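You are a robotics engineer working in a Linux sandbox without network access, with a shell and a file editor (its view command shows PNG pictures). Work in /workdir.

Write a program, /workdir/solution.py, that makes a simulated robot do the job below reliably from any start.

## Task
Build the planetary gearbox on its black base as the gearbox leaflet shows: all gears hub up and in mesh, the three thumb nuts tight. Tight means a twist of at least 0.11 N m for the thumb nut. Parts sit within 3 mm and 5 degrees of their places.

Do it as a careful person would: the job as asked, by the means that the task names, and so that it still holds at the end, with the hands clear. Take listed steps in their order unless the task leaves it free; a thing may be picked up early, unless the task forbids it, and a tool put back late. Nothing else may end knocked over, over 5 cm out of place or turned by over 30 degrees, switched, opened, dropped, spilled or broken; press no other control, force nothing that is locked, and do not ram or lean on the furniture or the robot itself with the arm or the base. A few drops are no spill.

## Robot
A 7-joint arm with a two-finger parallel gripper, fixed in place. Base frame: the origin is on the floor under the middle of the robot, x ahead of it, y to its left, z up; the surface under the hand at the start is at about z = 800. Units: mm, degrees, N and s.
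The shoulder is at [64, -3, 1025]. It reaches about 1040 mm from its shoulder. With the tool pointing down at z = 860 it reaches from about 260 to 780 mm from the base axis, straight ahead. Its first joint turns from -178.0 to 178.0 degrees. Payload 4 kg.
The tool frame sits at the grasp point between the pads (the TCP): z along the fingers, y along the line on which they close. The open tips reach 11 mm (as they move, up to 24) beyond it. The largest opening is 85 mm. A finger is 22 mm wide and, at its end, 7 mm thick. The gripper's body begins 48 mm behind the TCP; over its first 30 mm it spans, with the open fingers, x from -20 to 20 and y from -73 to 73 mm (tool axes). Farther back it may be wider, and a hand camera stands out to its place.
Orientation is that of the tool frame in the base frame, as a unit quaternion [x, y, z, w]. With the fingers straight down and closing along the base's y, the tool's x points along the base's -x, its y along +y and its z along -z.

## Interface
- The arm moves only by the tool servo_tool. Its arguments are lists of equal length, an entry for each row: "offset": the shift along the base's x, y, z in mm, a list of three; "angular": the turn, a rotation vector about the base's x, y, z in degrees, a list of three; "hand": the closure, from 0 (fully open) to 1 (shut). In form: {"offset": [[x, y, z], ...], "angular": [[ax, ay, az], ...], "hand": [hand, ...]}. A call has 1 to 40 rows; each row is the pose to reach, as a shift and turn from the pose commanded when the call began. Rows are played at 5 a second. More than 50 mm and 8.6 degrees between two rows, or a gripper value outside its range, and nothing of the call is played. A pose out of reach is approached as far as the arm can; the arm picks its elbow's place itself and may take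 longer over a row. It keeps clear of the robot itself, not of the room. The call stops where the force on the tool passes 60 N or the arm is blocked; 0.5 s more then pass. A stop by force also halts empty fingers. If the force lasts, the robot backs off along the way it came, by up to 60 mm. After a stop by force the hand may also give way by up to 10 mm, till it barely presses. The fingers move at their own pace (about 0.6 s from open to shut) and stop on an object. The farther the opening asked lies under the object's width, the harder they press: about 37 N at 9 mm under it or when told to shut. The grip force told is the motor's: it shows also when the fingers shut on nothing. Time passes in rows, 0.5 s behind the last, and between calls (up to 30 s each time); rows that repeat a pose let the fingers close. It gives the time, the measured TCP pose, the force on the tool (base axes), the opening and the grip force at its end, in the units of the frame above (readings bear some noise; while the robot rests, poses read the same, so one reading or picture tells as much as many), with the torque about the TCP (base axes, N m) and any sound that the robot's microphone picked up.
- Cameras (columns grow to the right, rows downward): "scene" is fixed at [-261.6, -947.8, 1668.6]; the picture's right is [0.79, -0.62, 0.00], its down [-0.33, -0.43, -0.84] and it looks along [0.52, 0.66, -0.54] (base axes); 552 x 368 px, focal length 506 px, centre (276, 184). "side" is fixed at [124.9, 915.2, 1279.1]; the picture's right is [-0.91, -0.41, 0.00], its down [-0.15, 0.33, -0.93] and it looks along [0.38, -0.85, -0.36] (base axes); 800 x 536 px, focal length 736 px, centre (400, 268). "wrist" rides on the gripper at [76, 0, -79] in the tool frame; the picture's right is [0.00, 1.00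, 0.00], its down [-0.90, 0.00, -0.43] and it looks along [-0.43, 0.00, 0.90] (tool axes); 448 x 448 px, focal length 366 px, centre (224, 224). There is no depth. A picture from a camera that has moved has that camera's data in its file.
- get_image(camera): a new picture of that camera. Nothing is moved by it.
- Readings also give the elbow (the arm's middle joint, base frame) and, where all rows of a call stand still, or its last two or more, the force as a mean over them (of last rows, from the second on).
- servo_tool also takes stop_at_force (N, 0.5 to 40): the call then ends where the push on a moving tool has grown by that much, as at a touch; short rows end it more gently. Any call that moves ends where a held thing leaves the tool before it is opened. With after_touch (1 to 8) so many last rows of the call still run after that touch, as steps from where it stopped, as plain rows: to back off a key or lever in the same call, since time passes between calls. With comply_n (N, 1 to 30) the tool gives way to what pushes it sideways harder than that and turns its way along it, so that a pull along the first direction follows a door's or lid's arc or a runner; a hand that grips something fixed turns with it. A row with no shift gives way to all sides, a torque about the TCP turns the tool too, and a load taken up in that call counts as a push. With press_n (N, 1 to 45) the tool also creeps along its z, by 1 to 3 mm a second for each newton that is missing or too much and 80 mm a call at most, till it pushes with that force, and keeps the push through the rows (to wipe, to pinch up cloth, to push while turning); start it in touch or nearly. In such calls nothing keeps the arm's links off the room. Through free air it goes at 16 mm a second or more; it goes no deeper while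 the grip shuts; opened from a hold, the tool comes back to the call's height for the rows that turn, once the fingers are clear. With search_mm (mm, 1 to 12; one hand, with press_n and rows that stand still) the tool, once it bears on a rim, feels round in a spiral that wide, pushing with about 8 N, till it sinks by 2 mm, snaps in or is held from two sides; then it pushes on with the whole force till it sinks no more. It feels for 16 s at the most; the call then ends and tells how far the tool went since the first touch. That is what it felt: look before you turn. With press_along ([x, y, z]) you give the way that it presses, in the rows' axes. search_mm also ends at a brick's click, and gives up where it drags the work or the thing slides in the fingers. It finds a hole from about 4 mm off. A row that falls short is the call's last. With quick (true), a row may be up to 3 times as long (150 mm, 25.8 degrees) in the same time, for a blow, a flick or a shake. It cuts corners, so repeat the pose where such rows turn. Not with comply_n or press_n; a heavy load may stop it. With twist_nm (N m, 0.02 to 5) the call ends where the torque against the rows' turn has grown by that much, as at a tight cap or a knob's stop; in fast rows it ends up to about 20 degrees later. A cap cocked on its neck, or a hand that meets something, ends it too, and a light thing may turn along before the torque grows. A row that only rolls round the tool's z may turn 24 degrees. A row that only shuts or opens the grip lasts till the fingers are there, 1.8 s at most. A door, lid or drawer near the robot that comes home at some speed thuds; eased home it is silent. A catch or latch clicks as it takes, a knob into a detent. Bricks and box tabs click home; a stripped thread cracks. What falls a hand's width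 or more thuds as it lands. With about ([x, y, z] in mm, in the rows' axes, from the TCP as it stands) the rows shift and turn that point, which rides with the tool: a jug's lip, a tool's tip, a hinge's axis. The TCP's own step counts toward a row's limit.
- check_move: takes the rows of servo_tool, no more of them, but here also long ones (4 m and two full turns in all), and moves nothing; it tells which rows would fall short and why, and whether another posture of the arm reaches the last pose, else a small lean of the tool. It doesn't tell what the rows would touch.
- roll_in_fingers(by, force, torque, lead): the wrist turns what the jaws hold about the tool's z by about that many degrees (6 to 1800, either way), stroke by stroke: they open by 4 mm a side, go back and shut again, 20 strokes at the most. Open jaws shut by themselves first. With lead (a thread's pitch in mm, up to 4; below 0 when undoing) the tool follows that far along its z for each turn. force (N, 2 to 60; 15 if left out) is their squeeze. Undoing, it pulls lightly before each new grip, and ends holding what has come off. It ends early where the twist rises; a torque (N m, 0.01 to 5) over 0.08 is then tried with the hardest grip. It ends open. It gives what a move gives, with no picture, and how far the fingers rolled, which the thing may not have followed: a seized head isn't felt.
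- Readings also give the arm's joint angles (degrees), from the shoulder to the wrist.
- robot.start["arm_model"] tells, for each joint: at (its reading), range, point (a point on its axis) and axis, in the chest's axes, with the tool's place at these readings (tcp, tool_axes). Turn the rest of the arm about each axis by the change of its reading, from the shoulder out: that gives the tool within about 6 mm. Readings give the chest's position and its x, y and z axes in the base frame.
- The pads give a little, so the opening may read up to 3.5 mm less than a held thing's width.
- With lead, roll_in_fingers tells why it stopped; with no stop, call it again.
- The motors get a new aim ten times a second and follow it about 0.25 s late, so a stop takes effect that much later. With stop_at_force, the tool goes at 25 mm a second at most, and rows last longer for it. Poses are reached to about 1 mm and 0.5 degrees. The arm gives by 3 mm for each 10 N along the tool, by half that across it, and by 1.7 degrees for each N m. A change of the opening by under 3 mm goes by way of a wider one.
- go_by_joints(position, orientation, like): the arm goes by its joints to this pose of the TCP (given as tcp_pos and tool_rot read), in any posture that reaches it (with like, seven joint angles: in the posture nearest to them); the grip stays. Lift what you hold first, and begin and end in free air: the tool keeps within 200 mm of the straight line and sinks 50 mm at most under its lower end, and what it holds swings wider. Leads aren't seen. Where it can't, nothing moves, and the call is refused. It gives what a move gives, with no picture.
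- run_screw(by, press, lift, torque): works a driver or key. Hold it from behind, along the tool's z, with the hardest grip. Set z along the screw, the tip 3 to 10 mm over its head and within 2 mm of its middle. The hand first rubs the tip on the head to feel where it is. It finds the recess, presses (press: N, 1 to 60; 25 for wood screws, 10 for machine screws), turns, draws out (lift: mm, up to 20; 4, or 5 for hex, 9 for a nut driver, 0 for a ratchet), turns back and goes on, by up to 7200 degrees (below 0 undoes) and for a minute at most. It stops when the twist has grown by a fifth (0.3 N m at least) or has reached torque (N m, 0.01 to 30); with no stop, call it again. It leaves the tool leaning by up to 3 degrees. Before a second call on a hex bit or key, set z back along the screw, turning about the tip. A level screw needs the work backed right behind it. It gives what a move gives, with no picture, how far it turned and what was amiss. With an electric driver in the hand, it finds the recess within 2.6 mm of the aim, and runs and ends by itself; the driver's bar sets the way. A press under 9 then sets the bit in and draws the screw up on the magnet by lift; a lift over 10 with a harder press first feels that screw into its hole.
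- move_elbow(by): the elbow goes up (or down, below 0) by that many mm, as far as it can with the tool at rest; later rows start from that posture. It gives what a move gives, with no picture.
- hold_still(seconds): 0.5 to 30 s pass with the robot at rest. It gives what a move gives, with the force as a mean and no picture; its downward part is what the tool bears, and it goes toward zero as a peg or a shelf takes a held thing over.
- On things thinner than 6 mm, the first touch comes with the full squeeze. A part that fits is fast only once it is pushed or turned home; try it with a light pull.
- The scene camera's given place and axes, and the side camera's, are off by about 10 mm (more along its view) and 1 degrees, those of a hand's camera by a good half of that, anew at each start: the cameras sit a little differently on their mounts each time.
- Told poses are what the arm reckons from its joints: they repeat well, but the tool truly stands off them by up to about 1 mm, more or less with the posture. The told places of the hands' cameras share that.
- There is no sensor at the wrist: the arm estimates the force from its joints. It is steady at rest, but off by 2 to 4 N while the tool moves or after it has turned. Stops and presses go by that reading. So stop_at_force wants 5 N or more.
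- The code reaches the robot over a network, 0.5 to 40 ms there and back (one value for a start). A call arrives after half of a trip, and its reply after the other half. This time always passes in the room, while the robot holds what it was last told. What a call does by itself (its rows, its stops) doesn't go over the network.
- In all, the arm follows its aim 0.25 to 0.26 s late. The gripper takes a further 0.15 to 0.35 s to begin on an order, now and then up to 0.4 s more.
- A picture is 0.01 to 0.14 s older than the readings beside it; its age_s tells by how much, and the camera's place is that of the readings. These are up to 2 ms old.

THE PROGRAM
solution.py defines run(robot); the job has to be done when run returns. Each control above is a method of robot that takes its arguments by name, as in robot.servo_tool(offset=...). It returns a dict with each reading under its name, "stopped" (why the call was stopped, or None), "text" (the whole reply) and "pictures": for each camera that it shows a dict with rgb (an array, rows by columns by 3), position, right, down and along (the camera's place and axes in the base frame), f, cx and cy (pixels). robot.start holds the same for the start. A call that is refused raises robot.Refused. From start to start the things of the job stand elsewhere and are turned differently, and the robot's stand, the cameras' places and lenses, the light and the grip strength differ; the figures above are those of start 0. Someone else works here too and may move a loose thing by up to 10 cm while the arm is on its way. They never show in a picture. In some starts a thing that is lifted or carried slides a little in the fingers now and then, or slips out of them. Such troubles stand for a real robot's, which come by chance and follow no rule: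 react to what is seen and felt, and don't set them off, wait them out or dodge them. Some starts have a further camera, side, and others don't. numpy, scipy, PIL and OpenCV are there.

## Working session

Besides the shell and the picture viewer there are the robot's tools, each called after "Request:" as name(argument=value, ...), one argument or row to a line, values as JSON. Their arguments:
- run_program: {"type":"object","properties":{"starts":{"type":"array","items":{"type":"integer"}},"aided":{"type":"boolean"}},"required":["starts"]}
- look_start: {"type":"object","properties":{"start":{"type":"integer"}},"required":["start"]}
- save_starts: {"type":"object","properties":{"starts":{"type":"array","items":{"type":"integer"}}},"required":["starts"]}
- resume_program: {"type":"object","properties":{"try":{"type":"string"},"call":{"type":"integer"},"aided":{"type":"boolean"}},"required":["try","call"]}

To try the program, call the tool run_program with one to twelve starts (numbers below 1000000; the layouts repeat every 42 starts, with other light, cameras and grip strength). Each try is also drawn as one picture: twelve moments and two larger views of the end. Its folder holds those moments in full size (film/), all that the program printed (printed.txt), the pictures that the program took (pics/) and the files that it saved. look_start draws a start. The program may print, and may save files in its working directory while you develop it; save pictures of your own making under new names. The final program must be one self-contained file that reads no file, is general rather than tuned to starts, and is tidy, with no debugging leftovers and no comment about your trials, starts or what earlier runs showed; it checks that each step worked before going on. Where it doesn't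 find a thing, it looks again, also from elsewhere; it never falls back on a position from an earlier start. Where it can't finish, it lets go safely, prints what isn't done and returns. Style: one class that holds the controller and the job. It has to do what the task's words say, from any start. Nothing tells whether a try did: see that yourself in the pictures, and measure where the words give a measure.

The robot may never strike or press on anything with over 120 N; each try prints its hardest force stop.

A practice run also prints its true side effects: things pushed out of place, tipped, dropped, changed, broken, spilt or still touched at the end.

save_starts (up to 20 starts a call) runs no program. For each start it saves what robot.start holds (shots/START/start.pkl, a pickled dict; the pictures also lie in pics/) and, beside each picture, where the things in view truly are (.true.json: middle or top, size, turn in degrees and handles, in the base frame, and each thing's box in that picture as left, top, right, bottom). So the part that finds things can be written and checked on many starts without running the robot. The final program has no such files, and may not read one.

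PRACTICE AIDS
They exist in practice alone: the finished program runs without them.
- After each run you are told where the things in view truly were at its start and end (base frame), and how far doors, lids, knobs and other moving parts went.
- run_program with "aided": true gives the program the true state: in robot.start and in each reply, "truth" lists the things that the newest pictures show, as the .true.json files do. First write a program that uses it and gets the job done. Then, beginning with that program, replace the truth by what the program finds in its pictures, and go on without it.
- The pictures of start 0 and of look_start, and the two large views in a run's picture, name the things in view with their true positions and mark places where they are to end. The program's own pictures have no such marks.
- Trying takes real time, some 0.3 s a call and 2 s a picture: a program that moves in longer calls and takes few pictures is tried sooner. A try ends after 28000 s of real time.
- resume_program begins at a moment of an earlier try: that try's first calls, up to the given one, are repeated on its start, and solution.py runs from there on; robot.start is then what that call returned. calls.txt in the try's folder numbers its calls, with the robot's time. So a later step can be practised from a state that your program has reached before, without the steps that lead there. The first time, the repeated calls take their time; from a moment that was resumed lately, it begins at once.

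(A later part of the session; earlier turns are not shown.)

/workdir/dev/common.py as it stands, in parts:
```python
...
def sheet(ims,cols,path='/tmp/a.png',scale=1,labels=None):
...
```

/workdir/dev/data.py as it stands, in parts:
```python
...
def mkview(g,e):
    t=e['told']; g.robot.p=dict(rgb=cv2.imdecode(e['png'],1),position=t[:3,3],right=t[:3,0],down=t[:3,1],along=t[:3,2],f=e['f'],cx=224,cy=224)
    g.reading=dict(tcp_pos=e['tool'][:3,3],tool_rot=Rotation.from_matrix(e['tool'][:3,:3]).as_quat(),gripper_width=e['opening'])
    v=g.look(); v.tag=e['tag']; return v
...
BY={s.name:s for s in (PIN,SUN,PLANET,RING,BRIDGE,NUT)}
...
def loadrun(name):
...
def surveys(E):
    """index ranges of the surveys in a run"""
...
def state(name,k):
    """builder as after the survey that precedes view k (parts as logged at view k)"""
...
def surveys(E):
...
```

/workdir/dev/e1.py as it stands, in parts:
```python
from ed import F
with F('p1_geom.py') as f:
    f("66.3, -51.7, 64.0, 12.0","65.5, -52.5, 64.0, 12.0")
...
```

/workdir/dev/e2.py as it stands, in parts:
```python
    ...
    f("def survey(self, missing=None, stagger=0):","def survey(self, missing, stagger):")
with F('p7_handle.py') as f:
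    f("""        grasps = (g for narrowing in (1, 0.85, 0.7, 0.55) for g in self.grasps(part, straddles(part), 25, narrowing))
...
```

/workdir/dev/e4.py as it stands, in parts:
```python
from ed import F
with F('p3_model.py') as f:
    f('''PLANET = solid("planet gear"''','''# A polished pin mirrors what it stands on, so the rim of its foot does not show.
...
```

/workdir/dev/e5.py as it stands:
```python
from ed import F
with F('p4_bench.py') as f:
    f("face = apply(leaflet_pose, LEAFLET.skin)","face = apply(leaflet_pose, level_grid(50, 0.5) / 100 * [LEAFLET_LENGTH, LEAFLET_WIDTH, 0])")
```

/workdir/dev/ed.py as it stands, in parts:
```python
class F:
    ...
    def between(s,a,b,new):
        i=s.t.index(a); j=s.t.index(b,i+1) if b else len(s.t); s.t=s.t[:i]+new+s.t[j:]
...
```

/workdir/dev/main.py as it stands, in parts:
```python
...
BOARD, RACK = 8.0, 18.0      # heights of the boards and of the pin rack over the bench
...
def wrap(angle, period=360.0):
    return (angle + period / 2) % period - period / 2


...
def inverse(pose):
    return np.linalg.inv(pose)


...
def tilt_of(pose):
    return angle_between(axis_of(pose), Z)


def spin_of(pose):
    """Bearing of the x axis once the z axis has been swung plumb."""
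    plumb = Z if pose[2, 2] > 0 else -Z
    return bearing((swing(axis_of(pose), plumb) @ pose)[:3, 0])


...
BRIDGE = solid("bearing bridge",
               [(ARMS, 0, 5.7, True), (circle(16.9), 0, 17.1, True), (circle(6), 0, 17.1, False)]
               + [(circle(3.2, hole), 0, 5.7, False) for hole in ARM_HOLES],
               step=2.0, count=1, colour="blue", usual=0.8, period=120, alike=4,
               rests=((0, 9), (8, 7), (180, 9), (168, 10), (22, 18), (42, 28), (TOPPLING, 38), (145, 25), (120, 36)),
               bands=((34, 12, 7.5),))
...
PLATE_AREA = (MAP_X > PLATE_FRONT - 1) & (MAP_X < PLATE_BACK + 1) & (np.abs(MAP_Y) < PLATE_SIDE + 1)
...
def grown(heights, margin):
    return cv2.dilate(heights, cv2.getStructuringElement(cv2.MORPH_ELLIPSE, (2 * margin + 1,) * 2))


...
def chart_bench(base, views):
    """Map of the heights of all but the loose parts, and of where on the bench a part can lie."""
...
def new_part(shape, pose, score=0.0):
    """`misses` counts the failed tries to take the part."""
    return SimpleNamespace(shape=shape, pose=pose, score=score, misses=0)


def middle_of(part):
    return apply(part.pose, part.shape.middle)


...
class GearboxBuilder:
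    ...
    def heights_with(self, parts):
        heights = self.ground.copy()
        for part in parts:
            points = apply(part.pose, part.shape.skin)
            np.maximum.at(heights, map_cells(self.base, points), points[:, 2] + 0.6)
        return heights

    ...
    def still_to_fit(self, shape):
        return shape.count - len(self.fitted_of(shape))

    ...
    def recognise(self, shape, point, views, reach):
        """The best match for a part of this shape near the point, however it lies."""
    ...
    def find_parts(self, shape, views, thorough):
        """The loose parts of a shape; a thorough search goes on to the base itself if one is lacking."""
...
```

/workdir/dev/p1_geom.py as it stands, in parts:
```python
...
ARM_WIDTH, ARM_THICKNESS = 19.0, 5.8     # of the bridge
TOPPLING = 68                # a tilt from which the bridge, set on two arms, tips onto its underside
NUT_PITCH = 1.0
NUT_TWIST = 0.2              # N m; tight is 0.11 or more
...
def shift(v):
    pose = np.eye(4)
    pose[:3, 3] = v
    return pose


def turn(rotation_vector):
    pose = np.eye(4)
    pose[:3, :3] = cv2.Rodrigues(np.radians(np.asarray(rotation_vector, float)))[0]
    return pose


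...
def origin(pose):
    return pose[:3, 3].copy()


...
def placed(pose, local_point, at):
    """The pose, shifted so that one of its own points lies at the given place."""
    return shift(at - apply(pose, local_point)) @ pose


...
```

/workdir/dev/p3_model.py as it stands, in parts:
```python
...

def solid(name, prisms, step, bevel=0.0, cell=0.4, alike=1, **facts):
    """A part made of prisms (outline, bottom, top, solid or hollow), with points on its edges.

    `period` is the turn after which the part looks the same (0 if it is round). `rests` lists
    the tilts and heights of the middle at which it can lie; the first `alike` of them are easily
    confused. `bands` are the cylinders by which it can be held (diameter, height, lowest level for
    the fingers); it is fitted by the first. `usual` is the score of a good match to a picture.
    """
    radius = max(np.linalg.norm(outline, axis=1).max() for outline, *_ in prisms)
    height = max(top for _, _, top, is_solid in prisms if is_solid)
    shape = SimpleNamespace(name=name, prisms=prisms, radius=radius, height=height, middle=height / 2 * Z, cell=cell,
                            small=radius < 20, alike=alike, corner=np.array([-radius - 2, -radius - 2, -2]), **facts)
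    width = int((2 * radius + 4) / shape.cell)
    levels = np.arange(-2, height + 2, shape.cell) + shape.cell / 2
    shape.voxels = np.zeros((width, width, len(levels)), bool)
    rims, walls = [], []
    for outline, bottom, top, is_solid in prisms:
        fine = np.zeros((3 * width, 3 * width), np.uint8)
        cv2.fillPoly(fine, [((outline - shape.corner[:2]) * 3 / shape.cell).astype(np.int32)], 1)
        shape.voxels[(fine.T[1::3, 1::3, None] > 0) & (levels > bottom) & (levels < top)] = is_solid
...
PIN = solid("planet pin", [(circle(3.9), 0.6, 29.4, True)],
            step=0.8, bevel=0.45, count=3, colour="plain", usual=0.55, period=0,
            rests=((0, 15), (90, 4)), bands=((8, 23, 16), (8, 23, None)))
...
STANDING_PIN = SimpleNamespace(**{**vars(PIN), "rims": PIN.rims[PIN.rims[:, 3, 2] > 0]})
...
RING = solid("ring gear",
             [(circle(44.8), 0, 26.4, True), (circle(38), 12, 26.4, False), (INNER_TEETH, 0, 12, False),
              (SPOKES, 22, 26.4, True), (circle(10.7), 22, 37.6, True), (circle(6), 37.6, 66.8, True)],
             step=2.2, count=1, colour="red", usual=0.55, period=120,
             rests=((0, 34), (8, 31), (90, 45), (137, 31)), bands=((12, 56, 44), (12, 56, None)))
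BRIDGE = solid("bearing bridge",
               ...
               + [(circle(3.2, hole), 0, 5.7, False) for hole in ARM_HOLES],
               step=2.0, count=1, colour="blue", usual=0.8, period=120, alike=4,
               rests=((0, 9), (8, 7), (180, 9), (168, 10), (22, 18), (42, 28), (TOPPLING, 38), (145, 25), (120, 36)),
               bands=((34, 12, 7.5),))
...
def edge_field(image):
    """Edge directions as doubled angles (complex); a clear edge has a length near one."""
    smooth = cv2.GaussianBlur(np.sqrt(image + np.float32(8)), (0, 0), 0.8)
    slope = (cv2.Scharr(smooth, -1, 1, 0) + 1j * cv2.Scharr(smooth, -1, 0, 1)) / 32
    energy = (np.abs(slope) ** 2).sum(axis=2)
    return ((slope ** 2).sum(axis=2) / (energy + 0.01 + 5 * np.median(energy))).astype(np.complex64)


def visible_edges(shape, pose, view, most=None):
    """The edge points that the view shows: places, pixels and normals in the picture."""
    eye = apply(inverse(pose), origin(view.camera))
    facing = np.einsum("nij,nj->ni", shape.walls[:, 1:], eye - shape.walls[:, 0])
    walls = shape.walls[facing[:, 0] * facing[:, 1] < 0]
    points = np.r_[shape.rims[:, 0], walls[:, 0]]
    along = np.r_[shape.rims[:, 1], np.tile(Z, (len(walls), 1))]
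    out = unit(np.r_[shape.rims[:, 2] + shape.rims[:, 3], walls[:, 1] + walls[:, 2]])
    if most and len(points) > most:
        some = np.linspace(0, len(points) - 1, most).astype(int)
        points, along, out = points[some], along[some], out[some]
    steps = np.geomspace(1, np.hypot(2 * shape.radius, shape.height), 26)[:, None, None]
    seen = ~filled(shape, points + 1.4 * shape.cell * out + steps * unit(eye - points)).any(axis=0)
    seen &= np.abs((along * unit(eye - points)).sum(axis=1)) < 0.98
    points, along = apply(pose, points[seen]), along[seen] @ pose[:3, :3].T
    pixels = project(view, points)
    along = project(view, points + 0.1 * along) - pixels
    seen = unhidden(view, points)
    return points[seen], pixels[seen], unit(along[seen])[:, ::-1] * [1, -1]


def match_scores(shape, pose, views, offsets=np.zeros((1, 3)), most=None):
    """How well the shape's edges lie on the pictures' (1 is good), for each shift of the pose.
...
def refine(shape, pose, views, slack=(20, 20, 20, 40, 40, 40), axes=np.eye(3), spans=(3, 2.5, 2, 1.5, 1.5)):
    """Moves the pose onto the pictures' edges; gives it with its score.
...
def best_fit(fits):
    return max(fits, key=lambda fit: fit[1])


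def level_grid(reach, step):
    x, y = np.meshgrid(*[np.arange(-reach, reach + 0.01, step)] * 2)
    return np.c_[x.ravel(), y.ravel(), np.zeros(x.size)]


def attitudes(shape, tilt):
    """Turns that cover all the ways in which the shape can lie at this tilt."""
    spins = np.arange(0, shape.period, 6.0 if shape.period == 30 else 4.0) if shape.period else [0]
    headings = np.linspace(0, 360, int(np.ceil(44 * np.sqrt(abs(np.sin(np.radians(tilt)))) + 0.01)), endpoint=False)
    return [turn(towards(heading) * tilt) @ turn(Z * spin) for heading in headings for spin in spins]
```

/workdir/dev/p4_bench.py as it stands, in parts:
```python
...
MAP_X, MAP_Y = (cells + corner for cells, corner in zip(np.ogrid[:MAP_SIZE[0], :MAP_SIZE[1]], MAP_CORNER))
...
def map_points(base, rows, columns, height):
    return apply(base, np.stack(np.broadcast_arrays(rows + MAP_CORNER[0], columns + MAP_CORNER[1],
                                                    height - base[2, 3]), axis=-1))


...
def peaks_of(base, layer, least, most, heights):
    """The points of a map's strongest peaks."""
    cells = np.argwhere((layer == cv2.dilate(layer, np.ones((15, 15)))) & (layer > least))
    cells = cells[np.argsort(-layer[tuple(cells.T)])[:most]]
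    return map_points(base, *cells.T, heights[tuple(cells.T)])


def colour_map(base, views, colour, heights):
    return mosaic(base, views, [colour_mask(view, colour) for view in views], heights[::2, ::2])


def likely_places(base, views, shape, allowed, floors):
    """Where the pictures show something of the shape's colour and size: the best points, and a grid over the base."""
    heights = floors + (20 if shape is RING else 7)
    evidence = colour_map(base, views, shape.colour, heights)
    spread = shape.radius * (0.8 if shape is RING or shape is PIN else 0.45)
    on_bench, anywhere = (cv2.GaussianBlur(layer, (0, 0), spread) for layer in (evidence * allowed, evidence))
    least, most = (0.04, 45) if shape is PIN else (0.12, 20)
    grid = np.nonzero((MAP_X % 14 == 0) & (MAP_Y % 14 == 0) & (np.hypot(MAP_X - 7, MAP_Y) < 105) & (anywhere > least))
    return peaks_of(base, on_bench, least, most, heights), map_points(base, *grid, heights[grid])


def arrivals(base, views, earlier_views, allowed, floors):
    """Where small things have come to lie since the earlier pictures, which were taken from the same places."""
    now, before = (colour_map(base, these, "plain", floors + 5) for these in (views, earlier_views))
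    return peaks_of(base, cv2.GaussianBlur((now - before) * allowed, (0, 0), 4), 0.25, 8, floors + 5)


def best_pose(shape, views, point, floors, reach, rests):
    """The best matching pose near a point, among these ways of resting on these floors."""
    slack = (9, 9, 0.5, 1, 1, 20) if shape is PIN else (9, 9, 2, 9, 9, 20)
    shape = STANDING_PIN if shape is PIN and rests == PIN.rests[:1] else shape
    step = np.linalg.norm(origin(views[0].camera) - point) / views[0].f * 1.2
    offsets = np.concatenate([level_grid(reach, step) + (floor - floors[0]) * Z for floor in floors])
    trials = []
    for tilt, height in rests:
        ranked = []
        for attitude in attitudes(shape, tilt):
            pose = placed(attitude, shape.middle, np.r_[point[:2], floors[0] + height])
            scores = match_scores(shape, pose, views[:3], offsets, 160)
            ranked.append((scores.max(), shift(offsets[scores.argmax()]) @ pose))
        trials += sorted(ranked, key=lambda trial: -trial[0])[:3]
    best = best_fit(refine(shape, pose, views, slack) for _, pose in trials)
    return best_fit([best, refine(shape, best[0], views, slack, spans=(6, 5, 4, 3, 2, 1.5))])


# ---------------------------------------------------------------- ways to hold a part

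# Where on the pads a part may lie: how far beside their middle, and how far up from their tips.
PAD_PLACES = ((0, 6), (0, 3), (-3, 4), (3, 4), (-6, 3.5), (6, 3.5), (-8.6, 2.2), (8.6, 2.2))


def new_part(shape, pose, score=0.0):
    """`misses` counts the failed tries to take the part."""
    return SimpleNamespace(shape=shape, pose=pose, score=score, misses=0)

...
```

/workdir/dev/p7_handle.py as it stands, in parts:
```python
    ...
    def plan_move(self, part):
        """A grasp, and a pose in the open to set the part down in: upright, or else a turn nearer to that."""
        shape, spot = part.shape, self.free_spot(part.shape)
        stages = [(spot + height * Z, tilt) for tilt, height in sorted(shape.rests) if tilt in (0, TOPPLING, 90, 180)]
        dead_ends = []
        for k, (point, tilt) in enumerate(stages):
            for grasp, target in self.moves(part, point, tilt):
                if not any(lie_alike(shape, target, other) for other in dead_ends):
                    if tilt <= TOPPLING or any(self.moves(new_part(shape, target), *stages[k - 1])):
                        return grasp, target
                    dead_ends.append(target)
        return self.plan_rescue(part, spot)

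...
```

```bash
cd /workdir/dev; export OMP_NUM_THREADS=1 OPENBLAS_NUM_THREADS=1; cat > e6.py <<'EOF'
from ed import F
with F('p1_geom.py') as f:
    f("TOPPLING = 68                # a tilt from which the bridge, set on two arms, tips onto its underside\n","")
with F('p3_model.py') as f:
    f("def solid(name, prisms, step, bevel=0.0, cell=0.4, alike=1, **facts):","def solid(name, prisms, step, bevel=0.0, cell=0.4, alike=1, stages=(0, 90, 180), **facts):")
    f.between("    `period` is the turn after which",'    """\n    radius = max',
'''    `period` is the turn after which the part looks the same (0 if it is round). `rests` lists
    the tilts and heights of the middle at which it can lie; the first `alike` of them are easily
    confused. `stages` are the tilts at which it is set down to be righted; from one under 90 it
    tips upright by itself. `bands` are the cylinders by which it can be held (diameter, height,
    lowest level for the fingers); it is fitted by the first. `usual` is the score of a good match.
''')
    f('''                            small=radius < 20, alike=alike, corner=np.array([-radius - 2, -radius - 2, -2]), **facts)''',
      '''                            small=radius < 20, alike=alike, stages=stages,
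                            corner=np.array([-radius - 2, -radius - 2, -2]), **facts)''')
    f('''usual=0.55, period=120,
             rests=((0, 34), (8, 31), (90, 45), (137, 31)), bands=((12, 56, 44), (12, 56, None)))''',
      '''usual=0.55, period=120, stages=(0, 50, 90),
             rests=((0, 34), (8, 31), (25, 49), (50, 56), (90, 45), (112, 39), (134, 27), (160, 33)),
             bands=((12, 56, 44), (12, 56, None)))''')
    f("period=120, alike=4,","period=120, alike=4, stages=(0, 68, 180),")
    f("(TOPPLING, 38)","(68, 38)")
    f("6.0 if shape.period == 30 else 4.0","6.0 if shape.small else 8.0")
    f('''def visible_edges(''','''def shrunk(view):
    """The view at a third of its size."""
    image = cv2.blur(view.image, (3, 3))[1::3, 1::3]
    return SimpleNamespace(**{**vars(view), "image": image, "f": view.f / 3, "centre": (view.centre - 1) / 3,
                              "clear": view.clear[1::3, 1::3], "field": edge_field(image)})


def visible_edges(''')
with F('p4_bench.py') as f:
    f.between("def likely_places(","def arrivals(",'''def likely_places(base, views, shape, allowed, floors):
    """Where the pictures show something of the shape's colour and size: the best points, and a grid over the base."""
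    heights = floors + (20 if shape is RING else 7)
    evidence = colour_map(base, views, shape.colour, heights)
    spread = shape.radius * (0.8 if shape is RING or shape is PIN else 0.45)
    at_base = np.hypot(MAP_X - 7, MAP_Y) < 105
    if not shape.small:
        return peaks_of(base, cv2.GaussianBlur(evidence * (allowed | at_base), (0, 0), spread), 0.08, 4, heights), []
    on_bench, anywhere = (cv2.GaussianBlur(layer, (0, 0), spread) for layer in (evidence * allowed, evidence))
    least, most = (0.04, 45) if shape is PIN else (0.12, 20)
    grid = np.nonzero((MAP_X % 14 == 0) & (MAP_Y % 14 == 0) & at_base & (anywhere > least))
    return peaks_of(base, on_bench, least, most, heights), map_points(base, *grid, heights[grid])


''')
    f.between("def best_pose(","# ---------------------------------------------------------------- ways to hold",'''def best_pose(shape, views, point, floors, reach, rests):
    """The best matching pose near a point, among these ways of resting on these floors.

    A large part is first sought in shrunk pictures, and farther from the point.
    """
    slack = (9, 9, 0.5, 1, 1, 20) if shape is PIN else (9, 9, 2, 9, 9, 20)
    shape = STANDING_PIN if shape is PIN and rests == PIN.rests[:1] else shape
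    rough, reach = (views, reach) if shape.small else ([shrunk(view) for view in views], reach + 20)
    step = np.linalg.norm(origin(rough[0].camera) - point) / rough[0].f * 1.2
    offsets = np.concatenate([level_grid(reach, step) + (floor - floors[0]) * Z for floor in floors])
    trials = []
    for tilt, height in rests:
        ranked = []
        for attitude in attitudes(shape, tilt):
            pose = placed(attitude, shape.middle, np.r_[point[:2], floors[0] + height])
            scores = match_scores(shape, pose, rough[:3], offsets, 160)
            ranked.append((shift(offsets[scores.argmax()]) @ pose, scores.max()))
        trials += sorted(ranked, key=lambda trial: -trial[1])[:3]
    if not shape.small:
        trials = sorted((refine(shape, pose, rough) for pose, _ in trials), key=lambda trial: -trial[1])[:4]
    best = best_fit(refine(shape, pose, views, slack) for pose, _ in trials)
    spins = range(0, shape.period, 8) if shape is RING else [0]
    return best_fit([best] + [refine(shape, best[0] @ turn(Z * spin), views, slack, spans=(6, 5, 4, 3, 2, 1.5))
                              for spin in spins])


''')
with F('p7_handle.py') as f:
    f("if tilt in (0, TOPPLING, 90, 180)]","if tilt in shape.stages]")
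    f("if tilt <= TOPPLING or any","if tilt < 90 or any")
EOF
python3 e6.py; cat ed.py; sed -n '/^def solid/,/shape.voxels = /p' p3_model.py; sed -n '/^def best_pose/,/^PAD/p' p4_bench.py | tail -12
```

```text
class F:
    def __init__(s,p): s.p='/workdir/dev/'+p; s.t=open(s.p).read()
    def __enter__(s): return s
    def __call__(s,a,b):
        assert s.t.count(a)==1,(s.t.count(a),a); s.t=s.t.replace(a,b)
    def between(s,a,b,new):
        i=s.t.index(a); j=s.t.index(b,i+1) if b else len(s.t); s.t=s.t[:i]+new+s.t[j:]
    def __exit__(s,t,*a):
        if t is None: open(s.p,'w').write(s.t)
def solid(name, prisms, step, bevel=0.0, cell=0.4, alike=1, stages=(0, 90, 180), **facts):
    """A part made of prisms (outline, bottom, top, solid or hollow), with points on its edges.

    `period` is the turn after which the part looks the same (0 if it is round). `rests` lists
    the tilts and heights of the middle at which it can lie; the first `alike` of them are easily
    confused. `stages` are the tilts at which it is set down to be righted; from one under 90 it
    tips upright by itself. `bands` are the cylinders by which it can be held (diameter, height,
    lowest level for the fingers); it is fitted by the first. `usual` is the score of a good match.
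    """
    radius = max(np.linalg.norm(outline, axis=1).max() for outline, *_ in prisms)
    height = max(top for _, _, top, is_solid in prisms if is_solid)
    shape = SimpleNamespace(name=name, prisms=prisms, radius=radius, height=height, middle=height / 2 * Z, cell=cell,
                            small=radius < 20, alike=alike, stages=stages,
                            corner=np.array([-radius - 2, -radius - 2, -2]), **facts)
    width = int((2 * radius + 4) / shape.cell)
    levels = np.arange(-2, height + 2, shape.cell) + shape.cell / 2
    shape.voxels = np.zeros((width, width, len(levels)), bool)
    if not shape.small:
        trials = sorted((refine(shape, pose, rough) for pose, _ in trials), key=lambda trial: -trial[1])[:4]
    best = best_fit(refine(shape, pose, views, slack) for pose, _ in trials)
    spins = range(0, shape.period, 8) if shape is RING else [0]
    return best_fit([best] + [refine(shape, best[0] @ turn(Z * spin), views, slack, spans=(6, 5, 4, 3, 2, 1.5))
                              for spin in spins])


# ---------------------------------------------------------------- ways to hold a part

# Where on the pads a part may lie: how far beside their middle, and how far up from their tips.
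PAD_PLACES = ((0, 6), (0, 3), (-3, 4), (3, 4), (-6, 3.5), (6, 3.5), (-8.6, 2.2), (8.6, 2.2))
```

```bash
cd /workdir/dev; export OMP_NUM_THREADS=1 OPENBLAS_NUM_THREADS=1; cat > t37.py <<'EOF'
# large parts in logged surveys: present code against the log
from t36 import *
def one(name,only=None):
    g,E=loadrun(name); S=surveys(E)
    for idx,(a,b) in enumerate(S):
        if only and idx not in only or (not only and idx==1): continue
        if b-a<20: continue
        V=[mkview(g,x) for x in E[a:b+1]]; g.base=E[b]['base']
        g.fitted=[new_part(BY[n],p,2) for n,p in E[a]['fitted']]
        if g.ground is None:
            g.ground,g.bench_top=chart_bench(g.base,V)
        g.floors=np.where(g.ground>g.bench+RACK+1,np.float32(g.bench),g.ground)
        on_plate = ndimage.binary_erosion(PLATE_AREA, iterations=2)
        g.floors[on_plate] = np.round(grown(g.heights_with(g.fitted), 4))[on_plate]
        g.loose=[]; o=[]
        for sh in (RING,BRIDGE):
            if not g.still_to_fit(sh): continue
            t=time.time(); P=g.find_parts(sh,V,True); g.loose+=P
            old=[new_part(sh,p) for n,p in E[min(b+1,len(E)-1)]['parts'] if n==sh.name and b+1<len(E)]
            s=' '.join(f"{middle_of(p).round().astype(int)} t{tilt_of(p.pose):.0f} s{p.score:.2f}" for p in P)
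            if P and old:
                d=inverse(old[0].pose)@P[0].pose; s+=f" d{np.linalg.norm(middle_of(P[0])-middle_of(old[0])):.1f}/{tilt_of(d):.0f}/{wrap(spin_of(d),120):.0f}"
            o.append(f"{sh.name[:4]} {s} {time.time()-t:.0f}s")
        print(name,idx,b,' | '.join(o),flush=True)
for a in sys.argv[1:]:
    n,*i=a.split(','); one(n,[int(k) for k in i])
EOF
(python3 t37.py 026_start{107,14,204,217,229,23} > /tmp/o1 2>&1 & python3 t37.py 026_start{243,248,256,259,35,38} 022_start114 > /tmp/o2 2>&1; wait); cat /tmp/o1 /tmp/o2
```

```text
026_start107 0 37 ring [ 536 -207  838] t6 s1.17 d0.0/0/-0 2s | bear [706  76 812] t6 s1.07 d0.0/0/0 3s
026_start107 2 91 ring [ 536 -207  838] t6 s1.17 d0.0/0/0 2s | bear [363 211 808] t1 s1.01 d23.6/172/-2 3s
026_start107 3 119 ring [695 422 827] t134 s1.06 14s | bear [363 211 808] t1 s1.00 d0.1/0/-0 3s
026_start107 4 147 ring [695 422 827] t134 s1.06 d2.5/4/-0 14s | bear [451 404 809] t180 s1.12 d0.0/0/0 3s
026_start107 5 175 ring [691 432 827] t134 s1.09 15s | bear [451 404 808] t180 s1.11 d0.0/0/0 3s
026_start107 6 199 ring [691 432 827] t134 s1.07 d12.7/132/-2 14s | bear [451 404 808] t180 s1.10 d0.1/0/-0 3s
026_start107 7 227 ring [699 438 827] t135 s0.99 d0.0/0/-0 14s | bear [451 404 808] t180 s1.12 d0.0/0/0 3s
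026_start14 0 36 ring [534 -30 842] t0 s1.10 d0.0/0/0 3s | bear [ 534 -282  816] t7 s1.09 d0.0/0/0 3s
026_start14 2 90 ring [534 -30 841] t0 s1.12 d0.0/0/-0 3s | bear [512 188 812] t5 s1.03 d0.0/0/0 3s
026_start14 3 118 ring [523 174 868] t47 s0.50 18s | bear  10s
026_start14 4 145 ring [524 174 862] t48 s0.45 17s | bear  10s
026_start14 5 169 ring [522 174 872] t45 s0.48 17s | bear  9s
026_start14 6 193 ring [524 173 865] t47 s0.45 16s | bear  9s
026_start204 0 36 ring [ 494 -114  840] t8 s1.10 d0.0/0/0 2s | bear [ 516 -270  816] t1 s1.06 d0.0/0/-0 2s
026_start204 2 90 ring [ 494 -114  840] t8 s1.12 d0.1/1/0 2s | bear [621 -22 817] t0 s1.04 d0.0/0/0 3s
026_start204 3 118 ring [ 547 -114  842] t0 s1.11 d0.0/0/0 2s | bear [622 -22 817] t0 s1.03 d0.0/0/-0 3s
026_start204 4 146 ring [ 547 -114  841] t0 s1.12 d0.1/0/0 2s | bear [601 129 877] t171 s1.01 3s
026_start204 5 175 ring [ 603 -145  841] t0 s1.06 2s | bear [601 129 877] t171 s1.00 3s
026_start217 0 36 ring [424  47 833] t0 s1.04 d0.0/0/-0 2s | bear [ 581 -327  815] t1 s1.03 d0.0/0/0 2s
026_start217 2 90 ring [423  47 833] t0 s1.04 d0.0/0/-0 2s | bear [ 453 -130  816] t1 s1.01 d0.0/0/-0 2s
026_start217 3 118 ring [635 -70 827] t133 s0.97 d0.0/0/-0 11s | bear [ 453 -130  815] t1 s1.01 d0.0/0/0 2s
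026_start217 4 146 ring [635 -70 827] t133 s1.00 d0.0/0/0 12s | bear [400 -15 808] t0 s1.01 d0.1/0/0 2s
026_start217 5 174 ring [632 -66 826] t134 s0.95 d0.0/0/0 13s | bear [400 -15 808] t0 s1.02 d0.0/0/-0 3s
026_start217 6 201 ring [632 -66 827] t133 s0.96 15s | bear [400 -15 808] t0 s1.01 3s
026_start229 0 36 ring [ 466 -260  839] t8 s1.20 d0.1/0/0 4s | bear [ 498 -452  817] t0 s1.07 d0.0/0/-0 4s
026_start229 2 90 ring [ 466 -260  839] t8 s1.20 d0.0/0/-0 3s | bear [703  68 808] t0 s0.99 d0.0/0/-0 3s
026_start229 3 118 ring [ 653 -226  845] t5 s1.10 d0.0/0/0 6s | bear [703  68 808] t0 s1.01 d0.0/0/-0 3s
026_start229 4 146 ring [ 653 -227  845] t5 s1.02 d0.0/0/0 3s | bear [ 562 -234  816] t161 s0.95 d0.0/0/-0 3s
026_start23 0 37 ring [ 536 -207  837] t6 s1.10 d0.1/0/0 2s | bear [704  78 811] t6 s1.04 d0.1/0/-0 3s
026_start23 2 91 ring [ 536 -206  837] t7 s1.09 d0.1/0/0 2s | bear [703  76 812] t6 s1.04 d0.0/0/-0 3s
026_start23 3 119 ring [ 536 -206  837] t6 s1.10 d0.1/1/0 3s | bear [412 393 808] t0 s1.01 d0.0/0/0 4s
026_start23 4 147 ring [490 138 833] t0 s1.04 d0.0/0/0 3s | bear [413 394 808] t0 s0.99 d0.1/0/-0 3s
026_start23 5 175 ring [490 139 833] t0 s1.00 d0.0/0/-0 3s | bear [565 200 874] t0 s0.99 5s
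026_start23 6 204 ring [583  15 840] t0 s1.10 3s | bear [569 203 874] t0 s1.00 5s
026_start243 0 36 ring [626 -81 841] t0 s0.99 d0.0/0/-0 3s | bear [ 586 -325  815] t7 s1.04 d0.0/0/0 3s
026_start243 2 90 ring [626 -81 841] t0 s1.00 d0.0/0/0 3s | bear [693 167 843] t30 s0.88 d11.5/180/0 12s
026_start243 3 118 ring  1s | bear [693 167 843] t30 s0.90 12s
026_start248 0 35 ring [ 635 -181  833] t0 s1.09 d0.0/0/-0 3s | bear [ 393 -243  818] t0 s1.05 d0.0/0/-0 2s
026_start248 2 87 ring [ 635 -181  833] t0 s1.09 d0.0/0/0 3s | bear [530 109 874] t0 s1.01 4s
026_start248 3 114 ring [573 245 842] t13 s1.02 3s | bear [530 109 874] t1 s1.02 4s
026_start256 0 36 ring [ 594 -177  841] t0 s1.12 d0.0/0/-0 3s | bear [ 563 -385  814] t10 s1.04 d0.0/0/0 3s
026_start256 2 90 ring [ 594 -177  841] t0 s1.13 d0.0/0/-0 3s | bear [636 132 833] t10 s0.95 d0.1/0/0 3s
026_start256 3 118 ring [ 650 -129  832] t126 s0.96 d5.3/8/-10 14s | bear [636 132 832] t9 s0.96 d0.2/0/0 3s
026_start256 4 146 ring [ 650 -129  832] t126 s0.95 14s | bear [483  -8 809] t180 s1.06 3s
026_start259 0 36 ring [423  48 832] t1 s1.03 d0.0/0/-0 3s | bear [ 582 -325  815] t0 s1.06 d0.0/0/-0 3s
026_start259 2 90 ring [423  48 832] t1 s0.94 d0.1/0/0 3s | bear  8s
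026_start259 3 118 ring [520 -10 865] t56 s0.49 23s | bear [415 119 809] t179 s1.09 d0.0/0/0 2s
026_start259 4 150 ring [528  -4 855] t24 s0.33 23s | bear [ 511 -201  815] t0 s1.07 d0.0/0/0 2s
026_start259 5 178 ring [521 -14 862] t49 s0.40 22s | bear  1s
026_start35 0 36 ring [478 -34 834] t0 s1.18 d0.0/0/-0 2s | bear [ 597 -362  817] t1 s1.07 d0.0/0/-0 2s
026_start35 2 90 ring [478 -34 834] t0 s1.11 d0.0/0/-0 2s | bear  1s
026_start35 3 118 ring  14s | bear  1s
026_start35 4 142 ring  14s | bear  1s
026_start35 5 166 ring  14s | bear  1s
026_start35 6 190 ring  13s | bear  1s
026_start38 0 35 ring [ 637 -182  834] t0 s1.09 d0.0/0/0 2s | bear [ 395 -243  817] t0 s1.04 d0.0/0/0 2s
026_start38 2 87 ring [ 637 -182  834] t0 s1.07 d0.0/0/-0 2s | bear [ 460 -112  817] t180 s1.04 d0.1/1/-0 2s
026_start38 3 114 ring [459 -48 847] t19 s0.93 d5.6/9/-5 3s | bear [ 460 -112  817] t180 s0.78 d0.0/0/0 7s
026_start38 4 147 ring [451   8 835] t121 s0.94 16s | bear [470 430 813] t7 s1.04 d0.0/0/0 3s
026_start38 5 174 ring [451   8 835] t121 s0.95 20s | bear [511 105 875] t0 s1.01 5s
022_start114 0 36 ring [383 -45 838] t7 s1.17 d0.1/0/0 3s | bear [ 513 -314  816] t1 s1.08 d0.0/0/-0 4s
022_start114 2 175 bear [552 -87 817] t179 s1.07 d11.3/180/0 3s
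022_start114 3 206 bear [552 -87 817] t179 s1.06 d11.4/180/-0 3s
022_start114 4 242 bear [ 562 -100  818] t180 s1.07 3s
022_start114 5 266 bear [ 561 -100  817] t180 s1.08 3s
022_start114 6 290 bear [ 562 -100  817] t179 s1.09 d11.4/180/-0 3s
022_start114 7 317 bear [ 561 -100  817] t180 s1.08 d11.4/180/-0 3s
022_start114 8 348 bear [ 561 -100  818] t180 s1.09 d11.4/180/0 3s
022_start114 9 381 bear [560 -93 818] t180 s1.08 d27.2/172/-1 3s
022_start114 10 408 bear [560 -94 817] t180 s1.07 4s
022_start114 11 432 bear [560 -93 817] t180 s1.10 d11.4/180/0 4s
022_start114 12 459 bear [560 -93 818] t179 s1.07 d11.4/180/-0 4s
022_start114 13 488 bear [560 -97 817] t180 s1.08 d11.4/180/0 3s
022_start114 14 521 bear [ 569 -103  817] t180 s1.07 d9.7/176/0 3s
```

```bash
cd /workdir/dev; export OMP_NUM_THREADS=1 OPENBLAS_NUM_THREADS=1; cat > t38.py <<'EOF'
from data import *
ims=[];L=[]
for name,idx in (('026_start14',3),('026_start35',3),('026_start259',2),('026_start259',3),('026_start259',5),('026_start243',3)):
    g,E=loadrun(name); a,b=surveys(E)[idx]
    for k in (a,a+2):
        ims.append(mkview(g,E[k]).image);L.append(f'{name[-3:]} {idx}')
sheet(ims,4,labels=L,scale=.8)
EOF
python3 t38.py
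```

```text
(no output)
```

View /tmp/a.png

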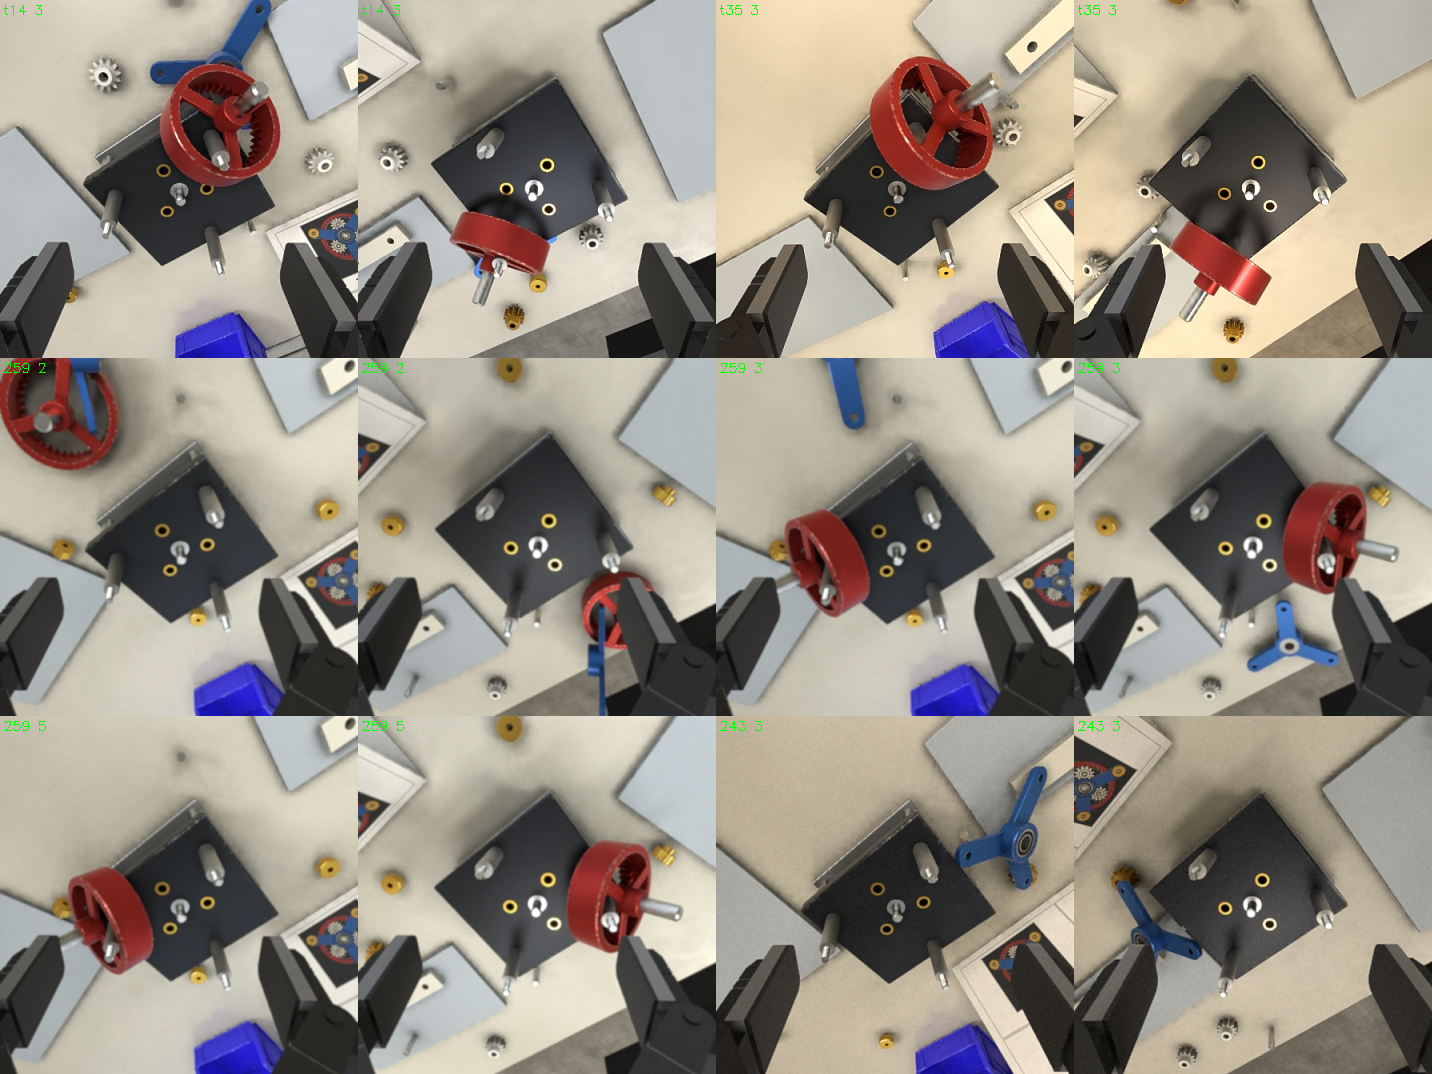

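```bash
cd /workdir/dev; export OMP_NUM_THREADS=1 OPENBLAS_NUM_THREADS=1; cat > e6.py <<'EOF'
from ed import F
with F('p6_parts.py') as f:
    f("floors = floors[np.argsort(-counts)[:3 if shape.small else 12]]","floors = floors[np.argsort(-counts)[:3]] if shape.small else np.arange(floors[0], floors[-1] + 10, BOARD)")
EOF
python3 e6.py; (python3 t37.py 026_start14,0,3,4 026_start35,3,4 026_start204,4 026_start23,5 026_start107,3 > /tmp/o1 2>&1 & python3 t37.py 026_start259,2,3,5 026_start243,2 026_start38,3,5  017_start95 > /tmp/o2 2>&1; wait); cat /tmp/o1 /tmp/o2
```

```text
026_start14 0 36 ring [534 -30 842] t0 s1.10 d0.0/0/0 3s | bear [ 534 -282  816] t7 s1.09 d0.0/0/0 3s
026_start14 3 118 ring [524 175 881] t46 s1.21 39s | bear  18s
026_start14 4 145 ring [524 175 882] t46 s1.19 39s | bear  22s
026_start35 3 118 ring [584  84 897] t55 s1.20 d13.0/36/31 29s | bear  1s
026_start35 4 142 ring [584  84 897] t55 s1.18 27s | bear  1s
026_start204 4 146 ring [ 547 -114  841] t0 s1.10 d0.1/0/0 3s | bear [601 129 877] t171 s1.01 7s
026_start23 5 175 ring [490 139 833] t0 s1.00 d0.0/0/-0 3s | bear [565 200 874] t0 s0.99 8s
026_start107 3 119 ring [695 422 827] t134 s1.06 15s | bear [363 211 808] t1 s1.00 d0.1/0/-0 3s
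026_start259 2 90 ring [423  48 832] t1 s0.94 d0.1/0/0 3s | bear  9s
026_start259 3 118 ring [523 -12 880] t51 s1.03 61s | bear [415 119 809] t179 s1.09 d0.0/0/0 3s
026_start259 5 178 ring [523 -12 880] t51 s1.04 69s | bear  1s
026_start243 2 90 ring [626 -81 841] t0 s1.00 d0.0/0/0 3s | bear [693 167 843] t30 s0.88 d11.4/180/0 5s
026_start38 3 114 ring [459 -48 847] t19 s0.93 d5.6/9/-5 3s | bear [ 460 -112  817] t180 s0.78 d0.0/0/0 9s
026_start38 5 174 ring [418   3 856] t58 s0.72 30s | bear [511 105 875] t0 s1.01 7s
017_start95 0 37 ring [421 116 833] t0 s1.06 d0.0/0/0 3s | bear [745 -69 815] t0 s1.05 d0.0/0/0 3s
017_start95 2 187 bear [502 224 915] t0 s0.93 13s
017_start95 3 211 bear [502 224 915] t0 s0.94 10s
017_start95 4 235 bear [502 224 915] t0 s0.94 13s
```

```bash
cd /workdir/dev; export OMP_NUM_THREADS=1 OPENBLAS_NUM_THREADS=1; cat > e6.py <<'EOF'
from ed import F
with F('p3_model.py') as f:
    f("6.0 if shape.small else 8.0","6 if shape.small else 20 if shape is RING else 8")
with F('p4_bench.py') as f:
    f("key=lambda trial: -trial[1])[:3]","key=lambda trial: -trial[1])[:3 if shape.small else 6]")
    f("key=lambda trial: -trial[1])[:4]","key=lambda trial: -trial[1])[:8]")
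EOF
python3 e6.py; (python3 t37.py 026_start14,0,3,4 026_start35,3,4 026_start204,4 026_start23,5 026_start107,3,5,7 026_start217,3,6 026_start256,3 > /tmp/o1 2>&1 & python3 t37.py 026_start259,2,3,5 026_start243,2 026_start38,3,4,5  017_start95 026_start229 > /tmp/o2 2>&1; wait); cat /tmp/o1 /tmp/o2
```

```text
026_start14 0 36 ring [534 -30 842] t0 s1.10 d0.0/0/0 4s | bear [ 534 -282  816] t7 s1.09 d0.0/0/0 4s
026_start14 3 118 ring [524 175 881] t46 s1.21 25s | bear  21s
026_start14 4 145 ring [524 175 882] t46 s1.19 23s | bear  23s
026_start35 3 118 ring [584  84 897] t55 s1.20 d13.0/36/31 18s | bear  1s
026_start35 4 142 ring [584  84 897] t55 s1.19 17s | bear  1s
026_start204 4 146 ring [ 547 -114  841] t0 s1.10 d0.1/0/0 3s | bear [601 129 877] t171 s1.01 8s
026_start23 5 175 ring [490 139 833] t0 s1.00 d0.0/0/-0 3s | bear [565 200 874] t0 s0.99 8s
026_start107 3 119 ring [695 422 827] t134 s1.06 12s | bear [363 211 808] t1 s1.00 d0.1/0/-0 3s
026_start107 5 175 ring [691 432 827] t134 s1.08 12s | bear [451 404 808] t180 s1.11 d0.0/0/0 4s
026_start107 7 227 ring [699 438 827] t135 s1.02 d0.1/0/0 14s | bear [451 404 808] t180 s1.12 d0.0/0/0 4s
026_start217 3 118 ring [635 -70 827] t133 s0.97 d0.0/0/-0 13s | bear [ 453 -130  815] t1 s1.01 d0.0/0/-0 4s
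026_start217 6 201 ring [632 -66 827] t133 s0.96 13s | bear [400 -15 808] t0 s1.01 3s
026_start256 3 118 ring [ 650 -129  832] t126 s1.00 d5.3/8/-10 16s | bear [636 132 832] t9 s0.96 d0.2/0/0 5s
026_start259 2 90 ring [423  48 832] t1 s0.94 d0.1/0/0 3s | bear  11s
026_start259 3 118 ring [523 -12 880] t51 s1.03 36s | bear [415 119 809] t179 s1.09 d0.0/0/-0 3s
026_start259 5 178 ring [523 -12 880] t51 s1.05 34s | bear  1s
026_start243 2 90 ring [626 -81 841] t0 s1.00 d0.0/0/0 3s | bear [693 167 843] t30 s0.88 d11.4/180/0 6s
026_start38 3 114 ring [459 -48 847] t19 s0.93 d5.7/9/-5 6s | bear [ 460 -112  817] t180 s0.78 d0.0/0/0 9s
026_start38 4 147 ring [451   8 835] t121 s0.94 19s | bear [470 430 813] t7 s1.04 d0.0/0/0 4s
026_start38 5 174 ring [451   8 835] t121 s0.95 19s | bear [511 105 875] t0 s1.01 8s
017_start95 0 37 ring [421 116 833] t0 s1.06 d0.0/0/0 3s | bear [745 -69 815] t0 s1.05 d0.0/0/0 4s
017_start95 2 187 bear [502 224 915] t0 s0.94 13s
017_start95 3 211 bear [502 224 915] t0 s0.94 13s
017_start95 4 235 bear [502 224 915] t0 s0.94 14s
026_start229 0 36 ring [ 466 -260  839] t8 s1.20 d0.1/0/0 3s | bear [ 498 -452  817] t0 s1.07 d0.0/0/-0 4s
026_start229 2 90 ring [ 466 -260  839] t8 s1.20 d0.0/0/-0 3s | bear [703  68 808] t0 s0.99 d0.0/0/-0 4s
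026_start229 3 118 ring [ 653 -226  845] t5 s1.11 d0.0/0/0 3s | bear [703  68 808] t0 s1.01 d0.0/0/-0 4s
026_start229 4 146 ring [ 653 -227  845] t5 s1.03 d0.0/0/-0 3s | bear [ 559 -233  827] t19 s1.03 d11.4/180/-0 4s
```

```bash
cd /workdir/dev; export OMP_NUM_THREADS=1 OPENBLAS_NUM_THREADS=1; cat > t39.py <<'EOF'
# close inspections of the large parts: present code against the log
from t36 import *
import re
for d in sys.argv[1:]:
  name=os.path.basename(d); g,E=loadrun(name); a,b=surveys(E)[0]; g,E,V=state(name,b+1); o=[]
  for l in open(d+'/log.txt'):
    m=re.match(r'@\d+ v(\d+) INSPECT True (ring gear|bearing bridge) \[(.*)\] tilt (\S+) score (\S+)',l)
    if not m: continue
    k=int(m[1]); sh=BY[m[2]]; c=np.array(m[3].split(),float); j=k
    while E[j-1]['tag']=='inspect' and k-j<2: j-=1
    W=[mkview(g,x) for x in E[j:k+1]]; t=time.time()
    p=g.recognise(sh,c+np.random.default_rng(k).uniform(-12,12,3)*[1,1,0],W,9)
    o.append(f"{sh.name[:4]} d{np.linalg.norm(middle_of(p)-c):.1f} t{tilt_of(p.pose)-float(m[4]):.1f} s{p.score-float(m[5]):+.2f} {time.time()-t:.0f}s")
  print(name,' | '.join(o),flush=True)
EOF
(python3 t39.py ../runs/022_start1{05,06,08,09,10,11,12,13,15,16} > /tmp/o3 2>&1 & python3 t39.py ../runs/026_start{23,38,229,259,217,256} > /tmp/o4 2>&1; wait); cat /tmp/o3 /tmp/o4
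```

```text
Traceback (most recent call last):
  File "/workdir/dev/t39.py", line 2, in <module>
    from t36 import *
  File "/workdir/dev/t36.py", line 2, in <module>
    from data import *
  File "/workdir/dev/data.py", line 26, in <module>
    BY={s.name:s for s in (PIN,SUN,PLANET,RING,BRIDGE,NUT)}
                           ^^^
NameError: name 'PIN' is not defined
026_start23 bear d0.2 t0.2 s-0.00 2s | bear d0.2 t0.1 s-0.01 2s | bear d0.0 t0.0 s+0.00 3s | ring d0.0 t-0.0 s+0.00 1s | bear d0.0 t0.1 s-0.00 2s | ring d0.0 t0.0 s-0.01 1s
026_start38 bear d0.0 t0.0 s-0.00 2s | bear d0.0 t-0.0 s-0.01 2s | ring d0.1 t0.2 s-0.02 1s | bear d0.1 t-0.1 s+0.02 9s | bear d0.0 t-0.0 s+0.01 2s | bear d0.0 t0.0 s-0.00 2s
026_start229 bear d0.0 t-0.0 s+0.00 2s | bear d0.0 t-0.0 s+0.00 2s | ring d0.0 t0.0 s-0.00 1s | bear d0.1 t-0.1 s-0.01 2s | ring d0.0 t0.1 s-0.01 1s | bear d0.0 t0.0 s-0.00 2s
026_start259 bear d0.2 t-0.5 s-0.00 2s | bear d0.0 t0.0 s+0.00 2s | ring d0.0 t0.1 s+0.01 1s | bear d0.0 t-0.0 s+0.01 1s | bear d0.1 t0.0 s-0.00 2s
026_start217 bear d0.1 t-0.2 s-0.01 2s | bear d0.0 t0.0 s+0.01 2s | ring d0.0 t0.0 s+0.00 1s | bear d0.1 t-0.4 s+0.00 2s | ring d40.3 t-85.9 s+0.04 6s
026_start256 bear d0.0 t-0.0 s+0.00 2s | bear d0.0 t0.0 s+0.00 2s | ring d0.0 t-0.0 s-0.00 1s | bear d0.0 t-0.0 s+0.00 5s
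```

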